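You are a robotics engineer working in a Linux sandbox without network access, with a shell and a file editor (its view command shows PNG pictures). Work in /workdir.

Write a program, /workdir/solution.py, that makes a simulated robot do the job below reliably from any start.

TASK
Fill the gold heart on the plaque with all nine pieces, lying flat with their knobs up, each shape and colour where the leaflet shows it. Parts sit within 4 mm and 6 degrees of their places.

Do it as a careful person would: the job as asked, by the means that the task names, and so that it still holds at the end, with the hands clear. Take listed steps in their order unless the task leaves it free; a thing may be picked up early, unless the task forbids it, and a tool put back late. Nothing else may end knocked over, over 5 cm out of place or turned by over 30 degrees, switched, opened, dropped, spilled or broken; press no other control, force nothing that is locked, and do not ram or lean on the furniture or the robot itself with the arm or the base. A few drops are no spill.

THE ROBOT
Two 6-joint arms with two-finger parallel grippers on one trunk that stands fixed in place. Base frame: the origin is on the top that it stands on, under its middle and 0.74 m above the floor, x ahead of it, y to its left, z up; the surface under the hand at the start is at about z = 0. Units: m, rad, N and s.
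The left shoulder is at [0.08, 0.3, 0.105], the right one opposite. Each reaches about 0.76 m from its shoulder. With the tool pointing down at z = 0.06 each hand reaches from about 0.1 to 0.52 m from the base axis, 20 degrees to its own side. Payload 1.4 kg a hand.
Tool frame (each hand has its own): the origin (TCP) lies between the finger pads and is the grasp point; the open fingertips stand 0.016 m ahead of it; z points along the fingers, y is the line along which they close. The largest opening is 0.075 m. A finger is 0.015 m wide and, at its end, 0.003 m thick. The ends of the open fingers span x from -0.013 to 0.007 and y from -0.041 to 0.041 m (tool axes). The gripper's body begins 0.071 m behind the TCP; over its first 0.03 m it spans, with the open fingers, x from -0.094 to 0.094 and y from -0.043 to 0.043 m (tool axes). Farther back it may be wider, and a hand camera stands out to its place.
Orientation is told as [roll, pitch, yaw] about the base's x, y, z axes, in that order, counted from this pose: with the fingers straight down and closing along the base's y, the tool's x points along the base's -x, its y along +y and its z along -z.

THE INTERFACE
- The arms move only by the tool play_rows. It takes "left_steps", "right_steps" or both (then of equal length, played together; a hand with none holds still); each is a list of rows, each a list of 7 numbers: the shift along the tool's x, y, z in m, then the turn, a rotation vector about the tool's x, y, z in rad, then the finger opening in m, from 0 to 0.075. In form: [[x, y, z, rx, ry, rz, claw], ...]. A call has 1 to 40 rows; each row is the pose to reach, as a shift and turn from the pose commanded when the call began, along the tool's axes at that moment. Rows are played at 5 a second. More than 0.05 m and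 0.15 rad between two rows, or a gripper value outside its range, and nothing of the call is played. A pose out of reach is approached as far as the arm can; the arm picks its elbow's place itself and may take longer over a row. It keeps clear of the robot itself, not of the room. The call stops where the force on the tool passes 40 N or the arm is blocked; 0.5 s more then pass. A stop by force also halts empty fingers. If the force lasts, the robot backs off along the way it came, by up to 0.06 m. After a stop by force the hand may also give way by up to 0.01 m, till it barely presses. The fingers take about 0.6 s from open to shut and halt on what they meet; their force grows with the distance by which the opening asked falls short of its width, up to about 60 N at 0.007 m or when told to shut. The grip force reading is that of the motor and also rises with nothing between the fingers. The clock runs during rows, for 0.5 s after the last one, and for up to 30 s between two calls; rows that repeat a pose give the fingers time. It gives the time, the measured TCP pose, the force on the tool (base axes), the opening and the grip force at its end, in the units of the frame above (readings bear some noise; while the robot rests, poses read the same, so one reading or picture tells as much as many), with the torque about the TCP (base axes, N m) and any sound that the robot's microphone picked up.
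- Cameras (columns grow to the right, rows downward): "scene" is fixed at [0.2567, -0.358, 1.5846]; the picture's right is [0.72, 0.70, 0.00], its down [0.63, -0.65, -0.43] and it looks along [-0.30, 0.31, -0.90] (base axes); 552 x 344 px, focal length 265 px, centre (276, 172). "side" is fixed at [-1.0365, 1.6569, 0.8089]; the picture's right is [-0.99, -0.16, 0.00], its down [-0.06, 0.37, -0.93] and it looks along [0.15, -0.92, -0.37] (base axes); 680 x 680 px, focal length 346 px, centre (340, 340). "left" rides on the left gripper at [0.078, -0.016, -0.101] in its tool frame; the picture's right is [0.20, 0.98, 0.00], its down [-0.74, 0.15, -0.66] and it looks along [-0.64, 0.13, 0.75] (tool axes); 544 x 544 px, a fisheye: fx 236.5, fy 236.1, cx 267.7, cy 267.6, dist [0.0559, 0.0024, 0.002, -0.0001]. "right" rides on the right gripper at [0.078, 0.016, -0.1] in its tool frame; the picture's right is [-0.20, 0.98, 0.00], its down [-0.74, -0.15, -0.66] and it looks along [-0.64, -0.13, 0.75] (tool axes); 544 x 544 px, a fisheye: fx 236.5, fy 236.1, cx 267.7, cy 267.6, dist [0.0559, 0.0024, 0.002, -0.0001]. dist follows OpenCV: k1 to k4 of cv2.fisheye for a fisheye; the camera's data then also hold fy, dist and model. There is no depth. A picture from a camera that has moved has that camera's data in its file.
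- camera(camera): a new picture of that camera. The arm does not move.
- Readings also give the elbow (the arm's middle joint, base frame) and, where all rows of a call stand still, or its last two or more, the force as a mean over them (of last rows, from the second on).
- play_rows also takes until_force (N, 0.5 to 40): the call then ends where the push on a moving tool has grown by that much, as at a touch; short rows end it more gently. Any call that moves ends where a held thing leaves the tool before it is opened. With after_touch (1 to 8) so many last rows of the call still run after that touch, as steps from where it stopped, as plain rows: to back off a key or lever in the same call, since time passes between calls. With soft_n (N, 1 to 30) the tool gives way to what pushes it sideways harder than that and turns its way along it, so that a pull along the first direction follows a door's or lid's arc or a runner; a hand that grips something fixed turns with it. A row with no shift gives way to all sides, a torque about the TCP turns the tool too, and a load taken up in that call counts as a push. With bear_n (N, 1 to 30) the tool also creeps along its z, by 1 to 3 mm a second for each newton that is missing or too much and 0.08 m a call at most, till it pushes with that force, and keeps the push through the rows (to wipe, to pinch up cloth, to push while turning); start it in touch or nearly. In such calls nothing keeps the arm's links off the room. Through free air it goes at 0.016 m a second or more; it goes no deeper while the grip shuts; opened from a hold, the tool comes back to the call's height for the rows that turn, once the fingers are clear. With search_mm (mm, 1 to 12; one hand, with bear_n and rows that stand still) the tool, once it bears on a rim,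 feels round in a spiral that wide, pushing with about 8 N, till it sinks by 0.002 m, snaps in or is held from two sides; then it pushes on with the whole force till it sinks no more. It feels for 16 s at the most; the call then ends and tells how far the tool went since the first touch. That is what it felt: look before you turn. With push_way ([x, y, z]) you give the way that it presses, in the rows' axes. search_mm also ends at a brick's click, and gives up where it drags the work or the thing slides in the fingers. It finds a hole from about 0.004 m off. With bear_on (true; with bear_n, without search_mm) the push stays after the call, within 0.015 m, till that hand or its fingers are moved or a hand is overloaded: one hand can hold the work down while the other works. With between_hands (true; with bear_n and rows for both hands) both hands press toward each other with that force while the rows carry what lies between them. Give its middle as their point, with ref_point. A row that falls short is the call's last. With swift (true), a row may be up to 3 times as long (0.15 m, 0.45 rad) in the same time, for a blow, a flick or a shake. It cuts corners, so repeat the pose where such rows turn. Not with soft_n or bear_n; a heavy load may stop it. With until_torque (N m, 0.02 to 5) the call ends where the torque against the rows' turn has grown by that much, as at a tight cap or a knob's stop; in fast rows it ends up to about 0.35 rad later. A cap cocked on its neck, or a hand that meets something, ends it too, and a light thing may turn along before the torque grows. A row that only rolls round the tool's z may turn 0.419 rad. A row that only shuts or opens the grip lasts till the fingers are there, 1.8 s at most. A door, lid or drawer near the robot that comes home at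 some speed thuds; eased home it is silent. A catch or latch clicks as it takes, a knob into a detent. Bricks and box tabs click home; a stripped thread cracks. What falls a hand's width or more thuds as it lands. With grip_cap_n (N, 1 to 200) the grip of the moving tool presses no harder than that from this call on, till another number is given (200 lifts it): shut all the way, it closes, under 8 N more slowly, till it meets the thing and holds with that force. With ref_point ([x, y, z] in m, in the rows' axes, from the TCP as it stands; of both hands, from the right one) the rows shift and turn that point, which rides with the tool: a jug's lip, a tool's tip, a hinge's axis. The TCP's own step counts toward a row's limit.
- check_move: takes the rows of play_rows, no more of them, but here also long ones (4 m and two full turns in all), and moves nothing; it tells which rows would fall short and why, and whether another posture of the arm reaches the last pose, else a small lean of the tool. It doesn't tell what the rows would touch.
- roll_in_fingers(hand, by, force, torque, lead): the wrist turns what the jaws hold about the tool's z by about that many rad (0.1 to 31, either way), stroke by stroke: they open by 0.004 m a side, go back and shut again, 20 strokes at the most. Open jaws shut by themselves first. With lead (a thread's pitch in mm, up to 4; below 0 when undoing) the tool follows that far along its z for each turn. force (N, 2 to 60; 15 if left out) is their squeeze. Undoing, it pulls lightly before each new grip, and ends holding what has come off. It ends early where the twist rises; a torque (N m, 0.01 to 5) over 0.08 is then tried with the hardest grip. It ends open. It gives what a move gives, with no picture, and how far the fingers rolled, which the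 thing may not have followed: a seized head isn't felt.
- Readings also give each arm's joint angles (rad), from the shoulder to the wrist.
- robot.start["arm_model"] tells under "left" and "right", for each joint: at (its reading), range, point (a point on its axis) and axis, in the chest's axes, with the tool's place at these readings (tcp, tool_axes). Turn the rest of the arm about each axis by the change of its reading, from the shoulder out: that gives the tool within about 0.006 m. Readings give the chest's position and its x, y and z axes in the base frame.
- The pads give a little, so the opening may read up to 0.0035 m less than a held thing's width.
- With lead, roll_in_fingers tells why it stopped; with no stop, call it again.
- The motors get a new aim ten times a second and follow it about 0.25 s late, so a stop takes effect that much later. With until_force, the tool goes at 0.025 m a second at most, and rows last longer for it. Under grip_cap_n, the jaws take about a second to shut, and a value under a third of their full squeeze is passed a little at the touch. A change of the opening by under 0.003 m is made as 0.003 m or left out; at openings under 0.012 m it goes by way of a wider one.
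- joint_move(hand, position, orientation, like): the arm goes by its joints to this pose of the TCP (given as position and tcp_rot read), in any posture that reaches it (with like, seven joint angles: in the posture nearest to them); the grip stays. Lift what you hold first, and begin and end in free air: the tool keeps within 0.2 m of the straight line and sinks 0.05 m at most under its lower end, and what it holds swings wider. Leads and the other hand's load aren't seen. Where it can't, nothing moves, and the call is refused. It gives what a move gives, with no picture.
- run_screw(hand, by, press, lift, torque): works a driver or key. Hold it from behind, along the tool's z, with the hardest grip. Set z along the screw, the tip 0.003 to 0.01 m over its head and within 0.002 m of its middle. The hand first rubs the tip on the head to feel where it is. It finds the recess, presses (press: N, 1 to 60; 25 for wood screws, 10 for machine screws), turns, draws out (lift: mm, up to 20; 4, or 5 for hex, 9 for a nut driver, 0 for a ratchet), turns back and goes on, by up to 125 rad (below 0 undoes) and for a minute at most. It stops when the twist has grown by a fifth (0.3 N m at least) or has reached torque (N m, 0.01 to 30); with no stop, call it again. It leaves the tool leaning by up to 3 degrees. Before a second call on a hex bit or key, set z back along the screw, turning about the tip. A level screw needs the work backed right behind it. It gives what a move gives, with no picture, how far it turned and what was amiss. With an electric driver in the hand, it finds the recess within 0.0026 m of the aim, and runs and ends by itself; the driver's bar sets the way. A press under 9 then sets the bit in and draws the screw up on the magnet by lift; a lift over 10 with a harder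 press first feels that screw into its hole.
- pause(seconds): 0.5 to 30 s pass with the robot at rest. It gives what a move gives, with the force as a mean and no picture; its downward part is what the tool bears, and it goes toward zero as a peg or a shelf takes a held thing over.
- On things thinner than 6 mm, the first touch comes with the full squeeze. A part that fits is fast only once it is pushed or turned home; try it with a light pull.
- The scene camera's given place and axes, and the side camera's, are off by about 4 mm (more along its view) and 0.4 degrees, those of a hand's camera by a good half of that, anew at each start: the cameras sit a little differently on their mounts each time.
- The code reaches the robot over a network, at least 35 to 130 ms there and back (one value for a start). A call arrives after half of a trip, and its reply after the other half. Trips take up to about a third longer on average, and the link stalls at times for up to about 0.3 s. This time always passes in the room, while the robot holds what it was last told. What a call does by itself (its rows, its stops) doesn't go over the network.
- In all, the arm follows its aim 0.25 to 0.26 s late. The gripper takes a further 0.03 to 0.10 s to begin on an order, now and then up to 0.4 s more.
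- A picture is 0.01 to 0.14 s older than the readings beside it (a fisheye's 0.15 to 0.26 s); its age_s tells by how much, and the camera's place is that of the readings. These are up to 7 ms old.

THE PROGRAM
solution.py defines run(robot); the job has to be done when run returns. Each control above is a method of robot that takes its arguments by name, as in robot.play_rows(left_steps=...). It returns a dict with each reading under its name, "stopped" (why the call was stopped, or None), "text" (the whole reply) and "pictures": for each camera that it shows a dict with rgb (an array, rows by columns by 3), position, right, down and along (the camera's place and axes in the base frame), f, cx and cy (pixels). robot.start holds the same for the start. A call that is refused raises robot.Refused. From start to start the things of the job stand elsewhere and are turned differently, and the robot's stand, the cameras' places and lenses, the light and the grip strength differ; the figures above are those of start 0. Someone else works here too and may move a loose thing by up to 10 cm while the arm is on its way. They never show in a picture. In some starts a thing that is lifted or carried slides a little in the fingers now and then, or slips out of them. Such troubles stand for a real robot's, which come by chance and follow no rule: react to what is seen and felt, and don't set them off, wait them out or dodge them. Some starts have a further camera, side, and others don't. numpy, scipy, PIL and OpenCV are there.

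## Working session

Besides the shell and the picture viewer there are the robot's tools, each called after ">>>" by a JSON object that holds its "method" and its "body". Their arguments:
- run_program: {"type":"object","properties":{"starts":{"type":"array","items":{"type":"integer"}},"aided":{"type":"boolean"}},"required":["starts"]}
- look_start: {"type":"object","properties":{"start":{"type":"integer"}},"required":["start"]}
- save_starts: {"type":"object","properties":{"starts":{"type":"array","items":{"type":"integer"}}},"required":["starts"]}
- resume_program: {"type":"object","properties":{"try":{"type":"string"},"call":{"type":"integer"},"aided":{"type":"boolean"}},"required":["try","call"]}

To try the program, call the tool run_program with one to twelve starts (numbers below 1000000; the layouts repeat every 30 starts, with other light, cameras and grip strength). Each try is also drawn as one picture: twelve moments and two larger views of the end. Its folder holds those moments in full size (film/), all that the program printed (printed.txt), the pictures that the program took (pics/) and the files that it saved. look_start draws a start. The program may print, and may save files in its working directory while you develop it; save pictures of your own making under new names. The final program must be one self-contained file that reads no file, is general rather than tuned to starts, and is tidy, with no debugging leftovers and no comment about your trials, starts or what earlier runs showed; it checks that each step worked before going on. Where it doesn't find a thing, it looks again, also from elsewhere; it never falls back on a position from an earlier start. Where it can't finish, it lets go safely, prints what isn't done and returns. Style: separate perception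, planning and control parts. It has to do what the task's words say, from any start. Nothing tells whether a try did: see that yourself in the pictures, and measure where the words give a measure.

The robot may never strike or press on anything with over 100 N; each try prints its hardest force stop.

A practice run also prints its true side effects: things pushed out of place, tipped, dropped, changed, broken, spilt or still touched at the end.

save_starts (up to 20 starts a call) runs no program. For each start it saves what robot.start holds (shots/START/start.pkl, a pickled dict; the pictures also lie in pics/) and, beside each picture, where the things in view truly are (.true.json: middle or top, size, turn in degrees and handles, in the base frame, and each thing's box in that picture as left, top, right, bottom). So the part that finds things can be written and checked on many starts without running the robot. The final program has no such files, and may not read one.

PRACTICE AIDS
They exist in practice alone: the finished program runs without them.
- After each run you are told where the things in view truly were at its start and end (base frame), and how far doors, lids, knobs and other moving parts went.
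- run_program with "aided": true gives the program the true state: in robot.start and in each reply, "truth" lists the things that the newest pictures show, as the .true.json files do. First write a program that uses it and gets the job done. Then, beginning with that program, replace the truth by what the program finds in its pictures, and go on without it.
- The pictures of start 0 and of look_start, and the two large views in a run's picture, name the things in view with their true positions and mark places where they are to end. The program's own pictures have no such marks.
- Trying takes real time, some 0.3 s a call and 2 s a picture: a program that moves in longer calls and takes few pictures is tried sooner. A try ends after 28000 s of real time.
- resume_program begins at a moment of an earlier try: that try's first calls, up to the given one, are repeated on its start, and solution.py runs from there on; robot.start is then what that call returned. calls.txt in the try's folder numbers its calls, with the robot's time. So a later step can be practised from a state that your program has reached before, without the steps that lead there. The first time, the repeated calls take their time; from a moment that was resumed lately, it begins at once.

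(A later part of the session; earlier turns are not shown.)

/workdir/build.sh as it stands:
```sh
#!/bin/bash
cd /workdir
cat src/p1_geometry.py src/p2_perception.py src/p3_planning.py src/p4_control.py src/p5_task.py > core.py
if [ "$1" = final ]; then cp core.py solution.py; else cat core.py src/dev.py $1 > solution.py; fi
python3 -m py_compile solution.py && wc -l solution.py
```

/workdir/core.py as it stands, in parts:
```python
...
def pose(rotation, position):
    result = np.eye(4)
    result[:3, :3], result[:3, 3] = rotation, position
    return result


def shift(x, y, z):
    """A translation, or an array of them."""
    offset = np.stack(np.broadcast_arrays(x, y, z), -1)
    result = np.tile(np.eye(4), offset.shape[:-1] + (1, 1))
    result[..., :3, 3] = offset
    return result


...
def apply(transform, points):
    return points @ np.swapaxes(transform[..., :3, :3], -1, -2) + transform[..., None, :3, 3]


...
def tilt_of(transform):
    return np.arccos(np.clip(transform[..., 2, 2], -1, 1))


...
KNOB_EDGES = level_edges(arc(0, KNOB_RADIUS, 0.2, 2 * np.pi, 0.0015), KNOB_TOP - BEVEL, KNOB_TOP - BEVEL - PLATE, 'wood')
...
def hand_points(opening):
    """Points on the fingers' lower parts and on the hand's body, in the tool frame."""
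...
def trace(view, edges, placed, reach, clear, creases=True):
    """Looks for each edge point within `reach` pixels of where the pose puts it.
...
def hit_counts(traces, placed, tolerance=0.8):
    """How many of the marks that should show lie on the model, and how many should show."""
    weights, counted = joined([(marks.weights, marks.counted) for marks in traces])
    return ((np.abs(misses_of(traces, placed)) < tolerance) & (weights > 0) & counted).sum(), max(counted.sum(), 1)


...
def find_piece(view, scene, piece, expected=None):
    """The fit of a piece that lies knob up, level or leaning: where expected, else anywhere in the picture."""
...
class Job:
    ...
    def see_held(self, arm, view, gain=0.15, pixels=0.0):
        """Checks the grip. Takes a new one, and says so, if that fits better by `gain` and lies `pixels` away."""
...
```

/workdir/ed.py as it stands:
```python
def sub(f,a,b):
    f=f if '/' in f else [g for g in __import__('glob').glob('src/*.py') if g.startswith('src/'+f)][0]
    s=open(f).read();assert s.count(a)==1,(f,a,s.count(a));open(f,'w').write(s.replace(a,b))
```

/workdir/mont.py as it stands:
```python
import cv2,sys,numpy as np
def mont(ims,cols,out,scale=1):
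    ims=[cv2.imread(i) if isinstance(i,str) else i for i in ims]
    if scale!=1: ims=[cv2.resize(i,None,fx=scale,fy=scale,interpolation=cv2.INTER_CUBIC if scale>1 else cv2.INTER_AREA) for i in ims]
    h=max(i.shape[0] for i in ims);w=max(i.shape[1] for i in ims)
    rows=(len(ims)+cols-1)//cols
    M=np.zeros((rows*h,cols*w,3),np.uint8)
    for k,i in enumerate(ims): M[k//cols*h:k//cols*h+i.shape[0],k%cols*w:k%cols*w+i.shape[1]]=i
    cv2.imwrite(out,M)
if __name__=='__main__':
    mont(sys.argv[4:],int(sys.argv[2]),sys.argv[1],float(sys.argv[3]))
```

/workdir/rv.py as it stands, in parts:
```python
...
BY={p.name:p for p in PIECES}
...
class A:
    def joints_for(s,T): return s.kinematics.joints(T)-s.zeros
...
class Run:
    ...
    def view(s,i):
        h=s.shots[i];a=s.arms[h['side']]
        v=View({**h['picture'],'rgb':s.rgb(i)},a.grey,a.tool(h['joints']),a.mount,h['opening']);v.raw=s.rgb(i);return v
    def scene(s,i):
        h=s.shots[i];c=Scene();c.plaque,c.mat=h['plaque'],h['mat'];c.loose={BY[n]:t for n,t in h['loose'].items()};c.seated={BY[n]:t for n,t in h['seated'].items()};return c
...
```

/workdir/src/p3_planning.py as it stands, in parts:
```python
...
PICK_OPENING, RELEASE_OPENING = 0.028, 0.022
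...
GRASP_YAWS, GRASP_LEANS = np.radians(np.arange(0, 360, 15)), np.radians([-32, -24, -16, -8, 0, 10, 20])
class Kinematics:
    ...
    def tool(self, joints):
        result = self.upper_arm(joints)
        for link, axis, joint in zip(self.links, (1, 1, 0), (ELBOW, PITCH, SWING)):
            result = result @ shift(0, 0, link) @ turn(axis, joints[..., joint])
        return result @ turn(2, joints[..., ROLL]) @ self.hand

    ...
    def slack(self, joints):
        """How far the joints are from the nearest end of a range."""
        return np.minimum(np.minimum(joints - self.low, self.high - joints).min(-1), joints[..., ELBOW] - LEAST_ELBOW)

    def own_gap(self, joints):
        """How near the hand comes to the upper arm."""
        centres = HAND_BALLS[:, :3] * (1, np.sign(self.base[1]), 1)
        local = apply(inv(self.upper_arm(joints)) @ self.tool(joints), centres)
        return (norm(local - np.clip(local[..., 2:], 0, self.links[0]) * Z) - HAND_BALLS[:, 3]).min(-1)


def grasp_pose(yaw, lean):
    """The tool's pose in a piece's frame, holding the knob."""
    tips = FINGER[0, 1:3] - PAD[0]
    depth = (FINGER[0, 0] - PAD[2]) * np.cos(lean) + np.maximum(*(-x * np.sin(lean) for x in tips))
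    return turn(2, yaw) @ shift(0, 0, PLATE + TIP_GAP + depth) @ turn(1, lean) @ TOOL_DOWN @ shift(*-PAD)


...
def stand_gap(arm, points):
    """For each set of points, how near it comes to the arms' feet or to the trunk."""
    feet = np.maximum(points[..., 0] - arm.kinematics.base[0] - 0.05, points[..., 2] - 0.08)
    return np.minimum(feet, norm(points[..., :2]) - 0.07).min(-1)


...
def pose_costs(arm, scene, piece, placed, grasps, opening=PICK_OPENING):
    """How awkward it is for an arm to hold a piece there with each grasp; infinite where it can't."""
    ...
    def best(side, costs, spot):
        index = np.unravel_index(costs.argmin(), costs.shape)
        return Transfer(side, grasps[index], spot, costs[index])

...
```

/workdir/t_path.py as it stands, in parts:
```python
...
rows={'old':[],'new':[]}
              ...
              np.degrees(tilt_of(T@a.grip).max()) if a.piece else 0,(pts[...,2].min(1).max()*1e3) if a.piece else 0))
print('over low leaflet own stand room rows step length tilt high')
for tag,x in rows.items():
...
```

```bash
cd /workdir; python3 - <<'E'
s=open('t_path.py').read()
s=s.replace("print('over low","""            x=rows[tag][-1]
            if tag=='new' and (x[4]<15 or x[5]<10 or x[9]>25): print(d[5:],m['call'],m['side'],np.array(x).round(),'from',a.tool(m['start'])[:3,3]*1e3,'to',T[-1,:3,3]*1e3,np.degrees(P[-1]).round(),h['mat']*1e3)
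print('over low""")
exec(s)
E
```

```text
017_start1 159 left [-10.  65.  58. 131. 165.  58.  33.   9. 176.  31.  70.] from [511.2  29.7  91.6] to [387.1 126.6  93.9] [-16.  20.  79.  75.  14. -72.] [384.  94.]
017_start9 163 right [ -9.  63.  64. 133. 144.  64.  39.   7. 191.  36.  69.] from [504.7 -53.3  87.8] to [388.1  33.6  93.7] [ 35.  27.  70.  69. -13. 105.] [384.   6.]
020_start10 101 left [ -5.  71. 242.  98. -11. 242.  23.   9. 152.   0.   0.] from [265.   11.3 115.4] to [162.8 -88.   77.5] [ -73.   16.   85.   72.  -10. -113.] [344.  90.]
020_start10 105 left [-21.  67. 190.  88.   8. 190.  24.  32. 575.   0.   0.] from [163.8 -89.2  76.9] to [308.3 376.9 200. ] [ 19. -17.  91.  81.   2.  -3.] [344.  90.]
020_start10 106 right [-13.  76. 252.  90.  15.  59.  18.  28. 361.   0.   0.] from [ 308.4 -378.   200.9] to [160.9 -96.7  78.2] [67.  9. 94. 87. 12. 30.] [344.  90.]
020_start62 20 right [-23. 112. 192.  99. 148. -35.  20.  31. 483.   0.   0.] from [ 286.  -374.5  194.6] to [389.4  62.8 134.3] [44. 39. 39. 77. -3. 51.] [392. 174.]
020_start62 26 right [-29. 110. 150. 106. 150. -15.  21.  33. 518.   0.   0.] from [371.1 101.3 134.7] to [ 308.4 -376.6  200. ] [-16. -17.  91.  72.  -0.  -3.] [372. 150.]
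020_start62 54 right [-28.  79. 183. 108. 116. -10.  13.  20. 200.   0.   0.] from [ 310.2 -376.7  200. ] to [ 332.9 -211.4   78.8] [ 9.  8. 94. 73. -4. 62.] [372. 150.]
020_start62 67 right [-29.  81. 259.  96.  80. -15.  12.  26. 243.   0.   0.] from [ 242.1 -166.2   82.3] to [ 308.4 -376.6  200. ] [-16. -17.  91.  72.  -0.  -3.] [372. 150.]
020_start62 232 right [-29.  72.  49. 112. 150. -10.  18.  30. 425.   0.   0.] from [ 307.8 -376.5  200.2] to [506.  -45.1  79.9] [31. 44. 41. 65.  1. -1.] [372. 150.]
020_start76 138 right [-20.  79. 248.  34.   2. 116.  16.  28. 309.   0.   0.] from [ 309.5 -384.1  206. ] to [ 154.6 -164.4   78.6] [ 53. -11. 112.  81. -12. -27.] [328.  30.]
020_start76 152 right [-16.  73. 203.  42.  -9. 203.  14.  27. 275.  31.  87.] from [ 140.6 -153.3   92.6] to [272.1  74.   98. ] [ 53.  23.  72.  73.  -8. 102.] [328.  30.]
020_start82 190 left [-10.  64.  60. 127.  99.  60.  37.  10. 255.  33.  70.] from [456.3  68.5  90.2] to [ 317.7 -120.8   94.4] [ -50.   34.   58.   76.   10. -108.] [340. -58.]
020_start82 246 left [-10.  64. 161. 107.  80. 161.  33.  11. 253.  29.  68.] from [ 324.1 -124.6   78.7] to [301.9  99.2  88.9] [-56.  19.  83.  88. -19.  63.] [340. -58.]
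020_start86 20 right [-23. 115. 144.  98. 138.   1.  21.  31. 515.   0.   0.] from [ 312.8 -380.7  204. ] to [358.8  94.7 138.8] [49. 36. 42. 79. -3. 50.] [328. 138.]
020_start86 26 right [-23. 119. 131.  91. 150.  -7.  22.  33. 546.   0.   0.] from [347.3 127.4 145.8] to [ 308.3 -376.7  200. ] [-16. -18.  91.  79.   1.   1.] [340. 142.]
020_start86 50 right [-21.  87. 133.  92. 125.   1.  10.  25. 196.   0.   0.] from [ 308.8 -378.   202. ] to [ 349.7 -219.7   78.8] [17. 16. 84. 81.  1.  0.] [340. 142.]
over low leaflet own stand room rows step length tilt high
old 1175
[[ -42.7   28.    27.7   26.9  -12.3  -34.9    6.     3.6   29.2    0.     0. ]
 [ -34.1   58.7   35.6   32.4   19.6   -0.4    6.     4.4   32.8    0.     0. ]
 [ -28.    60.5   49.    45.5   40.2   39.4    6.     5.3   43.7    0.     0. ]
 [ -11.2   77.7  139.2   98.3  112.   125.6   12.    25.   183.1    0.     0. ]
 [  -4.7  136.6  265.5  164.5  196.1  225.    26.5   31.8  494.8    9.7   63.8]
 [  17.  1000.   306.1  201.8  238.2  297.2   39.    33.6  632.3   30.7   67.1]]
new 1175
[[ -42.2   60.1   27.7   26.9  -11.2  -34.9    6.     3.7   28.4    0.     0. ]
 [ -34.    61.9   35.6   32.9   19.6   -0.1    6.     4.2   32.2    0.     0. ]
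 [ -28.    62.9   48.9   45.5   40.2   39.4    6.     5.    44.3    0.     0. ]
 [ -11.2   83.4  140.6   98.6  112.7  126.8   12.    25.3  182.5    0.     0. ]
 [  -5.   138.2  265.9  161.   193.5  226.2   26.5   32.5  504.7   12.3   74.9]
 [  -4.3 1000.   306.1  201.2  238.3  297.8   39.    33.6  648.9   35.9  104.1]]
```

```bash
cd /workdir; python3 - <<'E'
from ed import sub
# grip checks
sub('p5','''    def see_held(self, arm, view, gain=0.15, pixels=0.0):
        """Checks the grip. Takes a new one, and says so, if that fits better by `gain` and lies `pixels` away."""
        piece = arm.piece
''','''    def see_held(self, arm, view, just_taken=False):
        """Checks the grip; measures it if the piece was just taken or has clearly slid, and says whether it did."""
        piece = arm.piece
        gain, pixels = (0.0, 0.0) if just_taken else (0.15, 2.0)
''')
sub('p5',"self.see_held(arm, arm.view(), gain=0.0)","self.see_held(arm, arm.view(), just_taken=True)")
sub('p5',"self.see_held(arm, view, pixels=2.0)","self.see_held(arm, view)")
# knob in the merit
sub('p2','''    return max(found, key=lambda fit: fit.quality - 0.35 * tilt_of(fit.pose), default=None)
''','''    best = max(found, key=lambda fit: fit.quality + 0.3 * knob_hits(view, fit.pose) - 0.35 * tilt_of(fit.pose), default=None)
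    return best and best._replace(pose=above_table(view, piece, best.pose))
''')
sub('p2','''def patch_agreement(''','''def knob_hits(view, placed):
    """The share of the knob's outline that shows where the pose puts it."""
    hits, shown = hit_counts([trace(view, KNOB_EDGES, placed, 2, True, False)], placed)
    return hits / shown


def above_table(view, piece, placed):
    """A measured pose, drawn toward the camera if it reaches into the table."""
    sight = view.camera[:3, 3] - placed[:3, 3]
    return shift(*sight / sight[2] * max(-apply(placed, piece.body)[:, 2].min(), 0)) @ placed


def patch_agreement(''')
sub('p2','''        hits, shown = hit_counts([trace(view, KNOB_EDGES, fit.pose, 2, True, False)], fit.pose)
        change =''','''        change =''')
sub('p2',"fit.quality + 0.3 * hits / shown - 0.7","fit.quality + 0.3 * knob_hits(view, fit.pose) - 0.7")
E
./build.sh; cat > q.py <<'E'
from rv import *
from fin import truth_pose, asdict
r=Run('020_start10');p=BY['yellow triangle']
for i in (38,39,40,42,43,44,45,46,47,48,49):
    v=r.view(i);sc=r.scene(i);f=find_piece(v,sc,p,sc.loose.get(p))
    if f: print(i,round(f.quality,2),round(f.seen,2),round(knob_hits(v,f.pose),2),f.pose[:3,3]*1e3,'axis',f.pose[:3,2]*100,'low',round(apply(f.pose,p.body)[:,2].min()*1e3,1))
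    else: print(i,None)
E
python3 q.py; cat t_tilt.py | head -40
```

```text
1729 solution.py
38 0.76 0.82 0.73 [170.  -95.8   9.6] axis [-33.6   1.2  94.2] low 1.2
39 0.77 0.7 0.92 [167.7 -94.9  12.5] axis [-36.9   2.   92.9] low 3.3
40 0.88 0.92 0.81 [169.8 -91.1   9.5] axis [-36.3   0.2  93.2] low 0.0
42 0.93 0.84 0.77 [171.9 -92.3  12.4] axis [-68.8   2.8  72.5] low 1.2
43 0.88 0.81 0.85 [171.3 -90.   15.9] axis [-70.1   0.2  71.3] low 4.7
44 None
45 0.94 0.82 0.69 [170.4 -90.2  10.2] axis [-63.9  -3.2  76.9] low 0.0
46 0.92 0.81 0.81 [172.2 -91.3  12.2] axis [-69.    3.   72.3] low 1.0
47 0.64 0.65 0.27 [167.3 -88.4   6.1] axis [-25.   11.4  96.2] low 0.0
48 0.64 0.62 0.88 [171.1 -90.7  12.4] axis [-68.4   0.1  73. ] low 1.2
49 None
# single-view piece fits against the truth, on logged views with an open hand
from rv import *
from fin import truth_pose,asdict
import time
R=[];t0=time.time()
for name in sys.argv[1:]:
    r=Run(name)
    for i,h in enumerate(r.shots):
        if h['opening']<0.06 or i<12 or h['piece'] or not h['truth']: continue
        v=r.view(i);sc=r.scene(i);tr=asdict(h['truth'])
        for p,pl in sc.loose.items():
            if in_plain_view(v,p,pl):
                T,tl=truth_pose(p,tr)
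                if T is None or norm(T[:2,3]-pl[:2,3])>0.03: continue
                f=find_piece(v,sc,p,pl)
                if not f: print(name,i,p.name,'MISS tilt',tl);R.append((np.nan,tl,0));continue
                e=np.degrees(tilt_of(f.pose))-tl;R.append((e,tl,f.quality))
                if abs(e)>5: print(name,i,p.name,'tilt',tl,'err',round(e),'q',round(f.quality,2),'d',norm(pl[:3,3]-v.camera[:3,3]).round(2),'expected tilt',np.degrees(tilt_of(pl)).round())
R=np.array(R);print(len(R),'miss',np.isnan(R[:,0]).sum(),'>5:',(np.abs(R[:,0])>5).sum(),'>3.4:',(np.abs(R[:,0])>3.4).sum(),'tilted',(R[:,1]>3).sum(),time.time()-t0)
```

```bash
cd /workdir; python3 - <<'E'
from ed import sub
sub('p2',"for lean in (0.25, 0.5)\n","for lean in (0.25, 0.5, 0.8)\n")
E
./build.sh; python3 q.py | tail -8; cat > q2.py <<'E'
from rv import *
r=Run('020_start10');p=BY['yellow triangle'];i=42
v=r.view(i);sc=r.scene(i);T=find_piece(v,sc,p).pose;sc.loose[p]=T
leans=np.radians([-64,-56,-48,-40,-32,-24,-16,0,20,30,40,50,60])
G=grasp_pose(GRASP_YAWS[:,None],leans)
for side,a in r.arms.items():
    c=pose_costs(a,sc,p,T,G);print(side,'best by lean',c.min(0),np.degrees(GRASP_YAWS[c.argmin(0)]))
    tools=T@G;q=a.joints_for(tools);pts=apply(tools,hand_points(PICK_OPENING));ok=a.kinematics.slack(q)>0.04
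    print('   reach',ok.sum(0),'stand',np.where(ok,stand_gap(a,pts),-1).max(0)*1e3,'own',np.where(ok,a.kinematics.own_gap(q),-1).max(0)*1e3)
    loc=apply(G[0],hand_points(PICK_OPENING));print('   low in piece frame',loc[...,2].min(1)*1e3)
E
python3 q2.py
```

```text
1729 solution.py
42 0.93 0.84 0.81 [171.9 -92.5  12.7] axis [-69.5   3.   71.9] low 1.5
43 0.88 0.81 0.85 [171.3 -90.   15.9] axis [-70.1   0.2  71.3] low 4.7
44 0.92 0.86 0.85 [171.8 -93.   11.1] axis [-69.6   3.   71.8] low 0.0
45 0.94 0.82 0.69 [170.4 -90.2  10.2] axis [-63.9  -3.2  76.9] low 0.0
46 0.92 0.82 0.85 [172.3 -91.4  12.6] axis [-70.1   3.2  71.2] low 1.3
47 None
48 0.84 0.81 0.88 [170.9 -90.3  11.2] axis [-66.8  -0.9  74.4] low 0.0
49 0.92 0.86 0.85 [171.8 -93.7  11.1] axis [-69.4   2.7  71.9] low 0.0
left best by lean [5.6 6.7 inf inf inf inf inf inf inf inf inf 4.4 2.4] [240. 225.   0.   0.   0.   0.   0.   0.   0.   0.   0.  45.  60.]
   reach [ 8  9 12 13 14 15 15 16 11  7  6  5  5] stand [ 16.7   9.6   3.3  -2.1 -11.2 -15.4 -20.8 -34.5 -14.2  -1.6   3.3  14.7  33.8] own [225.8 229.5 233.  231.7 236.7 235.8 233.6 221.6 224.2 228.1 230.5 231.2 233.5]
   low in piece frame [-23.9  -5.6  11.   11.   11.   11.   11.   11.   11.   11.   11.   -1.3 -22.6]
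right best by lean [9.  9.1 inf inf inf inf inf inf inf inf 4.7 1.2 0.7] [210. 225.   0.   0.   0.   0.   0.   0.   0.   0.  15.  30.  45.]
   reach [ 4  5  7 12 14 14 15 16 19 20 13  8  7] stand [ 10.9   9.6   3.3  -2.1 -11.2 -14.6 -23.1 -32.6  -6.6  -0.3  13.9  31.9  37.2] own [ 81.1  89.   91.8  86.9  86.5  88.7  92.1 102.2 117.1 123.2 127.1 128.4 127. ]
   low in piece frame [-23.9  -5.6  11.   11.   11.   11.   11.   11.   11.   11.   11.   -1.3 -22.6]
```

```bash
cd /workdir; cat t_plan.py; time python3 t_plan.py > q.txt; tail -12 q.txt | cut -c1-250
```

```text
import sys
from t_per import *
exec(open('src/p3_planning.py').read())
class A:
    def __init__(s,st,side): s.kinematics=Kinematics(st,side);s.mount=inv(tool_of(st,side))@cam_of(st['pictures'][side])
    def joints_for(s,T): return s.kinematics.joints(T)
def scene_of(k):
    sc=Scene();t=ALL[k]['heart plaque'];sc.plaque=planar(*t['centre'][:2],FLOOR,np.radians(t['yaw']));sc.mat=np.array(ALL[k]['heart mosaic project board']['centre'][:2])
    for p in PIECES:
        T,tl=truth_pose(p,ALL[k])
        if T is not None: sc.loose[p]=T
    return sc
def simulate(arms,sc):
    out=[]
    for p in PIECES:
        s=''
        for n in range(4):
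            if p not in sc.loose: break
            pl=plan_transfer(arms,sc,p)
            if pl is None: s+='NONE';break
            tau=np.degrees(np.arcsin(pl.grasp[2,0]))
            s+=f'{pl.side[0]}{tau:.0f}'
            if pl.spot is None: s+=f'({pl.cost:.0f})';break
            sc.loose[p]=pl.spot;s+='>'
        sc.loose.pop(p,None);sc.seated[p]=p.slot;out.append(s)
    return ' '.join(out)
st=pickle.load(open('shots/0/start.pkl','rb'));arms={s:A(st,s) for s in('left','right')}
if __name__=='__main__':
  for p in PIECES: print(p.name,[(round(np.degrees(yaw_of(c.frame))),round(c.mitre,2)) for c in p.corners])
  for k in range(30):
    t0=time.time();print(k,simulate(arms,scene_of(k)),f'{time.time()-t0:.1f}s')
18 l10(2) r0(1) l-8(0) r-8(1) l0(0) r-8(1) l-8(2) r-8(1) l-16(2) 0.2s
19 l0(0) r-8(1) l-8(1) r-16(3) l0(1) r-24(6) l-8(1) r-24(4) l-24(4) 1.1s
20 l0(0) r-16(2) l0(0) l-16(2) l0(2) l20(5) l-16(2) r-24(4) l0(4) 1.0s
21 l0(0) r-8(1) l-8(0) r-16(3) l0(1) r-24>l-16(2) l-16(2) r-16(3) l-8(6) 1.9s
22 l-8(1) r-8(1) l-16(2) r0(1) l0(2) r0(4) l-24(6) r-8(2) l0>r-8(1) 2.8s
23 l-8(1) r-8(1) l-8(1) r-8(1) l-8(1) r-16(3) r-24(5) l20(7) l-24(5) 4.0s
24 l0(0) r-16(2) l-8(1) r0>l0(1) l0(0) l20(5) l-8(2) l-16(2) l-8(5) 1.9s
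25 l0(0) r-16(3) l-8(0)  l0(1) l-24(4) l-16(2) l20(6) l-8(1) 1.2s
26 l-8(1) r0>l-8(0) l-8(0) l0(0) l0(1) l-8(1) l-8(1) l-24(5) l10(4) 1.6s
27 l0(0) r-16(3) l-8(1) l-16(3) l0(0) r0>l-8(1) l-8(1) r-16>l-8(1) l-24>l-8(1) 3.4s
28 l0(0) r-8(1) l-8(0) r-8(2) l0(0) r-16(2) l-8(1) l-16(2) l-8(1) 0.2s
29 l0(0) r-8(1) l0(1) l0(2)  l-16(2) l10(2) r-16(2) l-8(1) 0.2s
real	0m42.716s
user	0m40.750s
sys	0m2.120s
```

```bash
cd /workdir && wc -l src/*.py && cat build.sh && cat src/p1_geometry.py
```

```text
  118 src/dev.py
  352 src/p1_geometry.py
  474 src/p2_perception.py
  218 src/p3_planning.py
  192 src/p4_control.py
  375 src/p5_task.py
   19 src/x_drop.py
   25 src/x_self.py
   51 src/x_sync.py
 1824 total
#!/bin/bash
cd /workdir
cat src/p1_geometry.py src/p2_perception.py src/p3_planning.py src/p4_control.py src/p5_task.py > core.py
if [ "$1" = final ]; then cp core.py solution.py; else cat core.py src/dev.py $1 > solution.py; fi
python3 -m py_compile solution.py && wc -l solution.py
"""Fills the gold heart on the plaque with its nine pieces.

The hand cameras find the plaque and the pieces by colour and fit their outlines. A planner picks
an arm and a grasp on the knob, with a stop on the mat where one hand can't do the whole move. Each
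piece is lined up over its place by sight, lowered, nudged into its corner and checked.
Poses are 4 x 4 matrices; units are m and rad.
"""
from collections import namedtuple
from contextlib import suppress
from copy import copy
from itertools import cycle, product

import cv2
import numpy as np
from scipy.optimize import least_squares
from scipy.spatial.transform import Rotation

# ======================================================================================
# Geometry
# ======================================================================================

X, Y, Z = np.eye(3)
TOOL_DOWN = np.diag([-1.0, 1.0, -1.0, 1.0])


def norm(vectors):
    return np.linalg.norm(vectors, axis=-1)


def pose(rotation, position):
    result = np.eye(4)
    result[:3, :3], result[:3, 3] = rotation, position
    return result


def shift(x, y, z):
    """A translation, or an array of them."""
    offset = np.stack(np.broadcast_arrays(x, y, z), -1)
    result = np.tile(np.eye(4), offset.shape[:-1] + (1, 1))
    result[..., :3, 3] = offset
    return result


def turn(axis, angle):
    """A rotation about axis 0, 1 or 2, or an array of them."""
    result = np.tile(np.eye(4), np.shape(angle) + (1, 1))
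    i, j = (axis + 1) % 3, (axis + 2) % 3
    result[..., i, i] = result[..., j, j] = np.cos(angle)
    result[..., j, i], result[..., i, j] = np.sin(angle), -np.sin(angle)
    return result


def planar(x, y, z, yaw):
    return shift(x, y, z) @ turn(2, yaw)


def inv(transform):
    return np.linalg.inv(transform)


def apply(transform, points):
    return points @ np.swapaxes(transform[..., :3, :3], -1, -2) + transform[..., None, :3, 3]


def twist(vector):
    return pose(Rotation.from_rotvec(vector[3:]).as_matrix(), vector[:3])


def untwist(transform):
    return np.r_[transform[:3, 3], Rotation.from_matrix(transform[:3, :3]).as_rotvec()]


def yaw_of(transform):
    t = transform
    return np.arctan2(t[..., 1, 0] - t[..., 0, 1], t[..., 0, 0] + t[..., 1, 1])


def tilt_of(transform):
    return np.arccos(np.clip(transform[..., 2, 2], -1, 1))


def levelled(transform, z):
    return planar(transform[0, 3], transform[1, 3], z, yaw_of(transform))


def at_height(points, z):
    return np.c_[points, np.full(len(points), z)]


def line(start, end, step):
    """Points along a side of a counter-clockwise outline, with their outward normals."""
    start, span = np.asarray(start), np.subtract(end, start)
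    t = np.linspace(0, 1, int(norm(span) / step) + 2)[:, None]
    return start + t * span, np.tile(np.array([span[1], -span[0]]) / norm(span), (len(t), 1))


def arc(centre, radius, start, end, step):
    t = np.linspace(start, end, int(radius * (end - start) / step) + 2)
    normals = np.c_[np.cos(t), np.sin(t)]
    return centre + radius * normals, normals


def joined(parts):
    return tuple(np.concatenate(column) for column in zip(*parts))


def cornerless(sides):
    return joined([(points[1:-1], normals[1:-1]) for points, normals in sides])


# ======================================================================================
# Models of the things
# ======================================================================================

LOBE = 0.048                    # radius of the heart's lobes
UNIT = LOBE / np.sqrt(2)        # grid on which the leaflet's corners lie
HEART_TIP = np.array([0.0, -0.075])
RIM_INNER, RIM_OUTER = 0.0005, 0.0116
PLAQUE_HALF, PLAQUE_THICKNESS = 0.105, 0.013
RIM = 0.007                     # height of the rim
PLATE, BEVEL = 0.008, 0.001     # thickness of a piece, and how much of it is bevelled below
INSET = 0.0003                  # play round each piece
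KNOB_RADIUS, KNOB_TOP = 0.006, 0.024
MAT_TOP, MAT_HALF = 0.009, np.array([0.17, 0.38])
FLOOR = MAT_TOP + PLAQUE_THICKNESS
LEAFLET_GAP, LEAFLET_LEAN = 0.012, 0.5
SIDE_ROOM = 0.19                # beside the mat, as far as the hands may go

# Each colour from glare to shade, as log ratios (red / green, blue / green) with the mat taken as grey.
COLOURS = {name: np.reshape(ends, (2, 2)) for name, ends in {
    'mat': (0.01, -0.01, -0.01, 0.01), 'white': (0.07, -0.09, 0.15, -0.20), 'wood': (0.20, -0.28, 0.28, -0.40),
    'gold': (0.15, -0.68, 0.30, -0.80), 'yellow': (0.08, -0.82, 0.30, -1.04), 'orange': (0.48, -0.67, 0.65, -0.74),
    'red': (1.04, 0.00, 0.93, -0.10), 'pink': (0.38, 0.09, 0.55, 0.09), 'purple': (0.42, 0.53, 0.36, 0.47),
    'blue': (-0.28, 0.43, -0.22, 0.34), 'teal': (-0.65, -0.03, -0.53, -0.04), 'green': (-0.43, -0.58, -0.37, -0.60),
}.items()}

# Cross-sections of a finger in the tool frame: z, front x, back x, and y of its inner and outer face.
FINGER = np.array([
    (0.0158, 0.006, -0.0051, 0.0, 0.0027), (0.002, 0.006, -0.0177, 0.0, 0.0051),
    (-0.011, 0.006, -0.0294, 0.0009, 0.0075), (-0.030, 0.006, -0.047, 0.002, 0.0154),
    (-0.052, 0.006, -0.062, 0.0034, 0.0249), (-0.064, 0.006, -0.075, 0.0034, 0.026),
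])
OPEN = 0.075

Edges = namedtuple('Edges', 'points normals drop colour')
# A frame on a corner with x pointing out of it, and how far it has to draw back for each mm of play at its sides.
Corner = namedtuple('Corner', 'frame mitre')


def level_edges(outline, z, drop, colour):
    """The upper edges of walls that are `drop` high."""
    points, normals = outline
    return Edges(at_height(points, z), at_height(normals, 0), np.full(len(points), drop),
                 np.tile(COLOURS[colour], (len(points), 1, 1)))


KNOB_EDGES = level_edges(arc(0, KNOB_RADIUS, 0.2, 2 * np.pi, 0.0015), KNOB_TOP - BEVEL, KNOB_TOP - BEVEL - PLATE, 'wood')
KNOB = np.concatenate([at_height(KNOB_EDGES.points[::2, :2], z) for z in (PLATE, KNOB_TOP)])


def heart_sides(offset, step):
    radius = LOBE + offset
    centre = HEART_TIP + (UNIT, 3 * UNIT)
    tip = HEART_TIP - (0, offset * np.sqrt(2))
    flank = centre + radius * np.array([1, -1]) / np.sqrt(2)
    cusp = np.arccos(-UNIT / radius)
    return [line(tip, flank, step), arc(centre, radius, -np.pi / 4, cusp, step),
            arc(centre * (-1, 1), radius, np.pi - cusp, 1.25 * np.pi, step), line(flank * (-1, 1), tip, step)]


class Plaque:
    """Its frame lies on the floor of the heart, with y from the tip toward the lobes."""

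    name, colour, symmetry = 'plaque', 'gold', 1

    def __init__(self):
        corners = PLAQUE_HALF * np.array([(-1, -1), (1, -1), (1, 1), (-1, 1)])
        square = cornerless([line(a, b, 0.006) for a, b in zip(corners, np.roll(corners, -1, 0))])
        inner, normals = cornerless(heart_sides(RIM_INNER, 0.003))
        self.edges = Edges(*joined([
            level_edges((inner, -normals), RIM, RIM, 'gold'),
            level_edges(cornerless(heart_sides(RIM_OUTER, 0.003)), RIM, RIM, 'gold'),
            level_edges(square, 0, PLAQUE_THICKNESS, 'white')]))
        self.inside, around = (cornerless(heart_sides(o, 0.004))[0] for o in (0.006, 0.02))
        self.outside = np.r_[around, cornerless(heart_sides(-0.012, 0.008))[0]]
        self.radius = norm(self.outside).max()

    @staticmethod
    def depth(points):
        """How far points lie inside the rim; too much near the cusp between the lobes."""
        folded = np.stack([np.abs(points[..., 0]), points[..., 1]], -1) - HEART_TIP - (UNIT, 3 * UNIT)
        from_flank = (folded[..., 0] - folded[..., 1]) / np.sqrt(2)
        return LOBE + RIM_INNER - np.where(folded.sum(-1) > 0, norm(folded), from_flank)


class Piece:
    """Its frame lies under the knob on the bottom face, parallel to the plaque's when in place.

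    Its corner `first` points into a nook that is there before it, and is aimed `push` beyond that nook.
    """

    def __init__(self, name, corners=None, sector=None, symmetry=1, first=0, push=0.004):
        self.name, self.colour, self.symmetry, self.push = name, name.split()[0], symmetry, push
        sides = self._sides(corners, sector)
        sides = sides[first:] + sides[:first]
        ring = np.concatenate([points for points, _ in sides])
        following = np.roll(ring, -1, 0)
        cross = ring[:, 0] * following[:, 1] - ring[:, 1] * following[:, 0]
        centroid = (ring + following).T @ cross / (3 * cross.sum())
        self.area, self.slot = cross.sum() / 2, shift(*centroid, 0)
        points, normals = cornerless(sides)
        points = points - centroid - INSET * normals
        self.edges = level_edges((points, normals), PLATE, PLATE - BEVEL, self.colour)
        self.inside, self.outside = points - 0.003 * normals, points + 0.004 * normals
        self.normals, self.offsets = normals, (points * normals).sum(1)
        self.corners = [self._corner(a, b, centroid) for a, b in zip(sides[-1:] + sides, sides)]
        self.outline = np.r_[points, [corner.frame[:2, 3] for corner in self.corners]]
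        self.radius = norm(self.outline).max()
        self.body = np.r_[at_height(self.outline, 0), at_height(self.outline, PLATE)]

    @staticmethod
    def _sides(corners, sector, step=0.002):
        if corners:
            corners = HEART_TIP + UNIT * np.array(corners)
            return [line(a, b, step) for a, b in zip(corners, np.roll(corners, -1, 0))]
        centre = HEART_TIP + UNIT * np.array(sector[0])
        bow = arc(centre, LOBE, *np.radians(sector[1:]), step)
        return [line(centre, bow[0][0], step), bow, line(bow[0][-1], centre, step)]

    @staticmethod
    def _corner(before, after, origin):
        mitre = np.linalg.solve([before[1][-1], after[1][0]], [1, 1])
        return Corner(planar(*(after[0][0] - origin - INSET * mitre), 0, np.arctan2(mitre[1], mitre[0])), norm(mitre))

    def distance(self, points):
        """How far points of the piece's plane lie outside its outline."""
        return (points[..., :2] @ self.normals.T - self.offsets).max(-1)


PLAQUE = Plaque()
# The leaflet's design in the leaflet's order. Pushed hard, the triangle would wedge its neighbours apart.
PIECES = [
    Piece('teal square', corners=[(0, 0), (1, 1), (0, 2), (-1, 1)], symmetry=4),
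    Piece('orange long piece', corners=[(1, 1), (2, 2), (0, 4), (0, 2)]),
    Piece('purple slanted piece', corners=[(0, 2), (0, 4), (-1, 3), (-1, 1)], symmetry=2),
    Piece('yellow triangle', corners=[(-1, 1), (-1, 3), (-2, 2)], push=0.001),
    Piece('pink quarter', sector=((-1, 3), 135, 225), first=2, push=0.0025),
    Piece('red quarter', sector=((-1, 3), 45, 135), push=0.003),
    Piece('blue quarter', sector=((1, 3), -45, 45), first=1),
    Piece('pink wedge', sector=((1, 3), 90, 135), first=2),
    Piece('green wedge', sector=((1, 3), 45, 90)),
]


def finger_corners(opening, side):
    """The four corners of each cross-section of the finger on the side +1 or -1, in the tool frame."""
    z, front, back = FINGER[:, :3].T
    inner, outer = side * (opening / 2 + FINGER[:, 3:].T)
    return np.stack([np.c_[x, y, z] for x, y in ((front, inner), (front, outer), (back, outer), (back, inner))], 1)


def hand_points(opening):
    """Points on the fingers' lower parts and on the hand's body, in the tool frame."""
    corners = np.concatenate([finger_corners(opening, side)[:4] for side in (-1, 1)])
    backs = (corners[:, 1] + corners[:, 2]) / 2
    slants = np.concatenate([np.linspace(c[0, 2], c[2, 2], 7) for c in (corners[:4], corners[4:])])
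    body = [(x, y, z) for x, z in ((-0.094, -0.071), (0.094, -0.085), (-0.094, -0.13), (0.1, -0.13))
            for y in (-0.045, 0, 0.045)]
    return np.r_[corners.reshape(-1, 3), backs, slants, body]


def in_place(piece, placed):
    """Whether a piece, posed in the plaque's frame, lies flat in its place."""
    error = inv(piece.slot) @ turned_like(piece, placed, piece.slot)
    flat = apply(error, piece.body)[:, 2].max() < PLATE + RIM / 2
    return flat and norm(error[:2, 3]) < 0.0037 and abs(yaw_of(error)) < 0.09


def turned_like(piece, placed, model):
    """Of the poses that look the same for this piece, the one nearest to the model."""
    period = 2 * np.pi / piece.symmetry
    return placed @ turn(2, period * np.round(yaw_of(inv(placed) @ model) / period))


class Scene:
    """What is known of the things on the table."""

    def __init__(self):
        self.mat = None         # its middle
        self.plaque = None
        self.loose = {}         # piece: pose in the base frame
        self.seated = {}        # piece: pose in the plaque's frame
        self.last_seen = {}     # piece that is neither: pose in the base frame

    def forget(self, piece):
        if piece in self.seated:
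            self.last_seen[piece] = self.plaque @ self.seated.pop(piece)
        elif piece in self.loose:
            self.last_seen[piece] = self.loose.pop(piece)

    def others(self, piece):
        """The poses of the other pieces in the base frame."""
        poses = {**self.loose, **{other: self.plaque @ placed for other, placed in self.seated.items()}}
        return {other: placed for other, placed in poses.items() if other is not piece}

    def clear_walls(self, piece, placed):
        """For each edge point of a piece posed in the plaque's frame, whether its wall is clear of rim and neighbours."""
        before = apply(placed, piece.edges.points + 0.003 * piece.edges.normals - PLATE * Z)
        depth = PLAQUE.depth(before)
        blocked = (depth < 0.003) & (depth > -RIM_OUTER - 0.003)
        for other, theirs in self.seated.items():
            if other is not piece:
                blocked |= other.distance(apply(inv(theirs), before)) < 0.003
        return ~blocked | (before[:, 2] > RIM - BEVEL)

    def leaflet_gap(self, points):
        """The leaflet leans back from just behind the mat."""
        if self.mat is None:
            return np.ones(points.shape[:-1])
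        ahead = self.mat[0] + MAT_HALF[0] + LEAFLET_GAP - points[..., 0]
        gap = ahead * np.cos(LEAFLET_LEAN) + points[..., 2] * np.sin(LEAFLET_LEAN)
        return np.maximum(gap, np.abs(points[..., 1] - self.mat[1]) - 0.3)

    def room_gap(self, points):
        """For each set of points, how near it comes to the leaflet or to the ends of the bench."""
        beside = np.abs(points[..., 1] - (0 if self.mat is None else self.mat[1])) - MAT_HALF[1]
        return np.minimum(self.leaflet_gap(points), SIDE_ROOM - beside).min(-1)

    def plaque_gap(self, points):
        local = apply(inv(self.plaque), points)
        return np.maximum(np.abs(local[..., :2]).max(-1) - PLAQUE_HALF, local[..., 2] - RIM)

    def clearance(self, points, piece):
        """For each set of points, how near it comes to the plaque and to the knobs of the other pieces."""
        gap = self.plaque_gap(points).min(-1) + 0.004
        for placed in self.others(piece).values():
            if norm(points[..., 0, :2] - placed[:2, 3]).min() < 0.16:
                local = apply(inv(placed), points)
                knob = np.maximum(np.hypot(local[..., 0], local[..., 1]) - KNOB_RADIUS, local[..., 2] - KNOB_TOP)
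                gap = np.minimum(gap, knob.min(-1))
        return gap

    def free_spots(self, piece):
        """Places on the mat where the piece can lie, turned any way."""
        axes = [np.linspace(-half + 0.035, half - 0.035, int(half / 0.014)) for half in MAT_HALF]
        spots = at_height(self.mat + np.stack(np.meshgrid(*axes), -1).reshape(-1, 2), MAT_TOP)
        gap = np.minimum(self.plaque_gap(spots), self.leaflet_gap(spots))
        for other, placed in self.others(piece).items():
            gap = np.minimum(gap, other.distance(apply(inv(placed), spots)))
        return spots[gap > piece.radius + 0.012]
```

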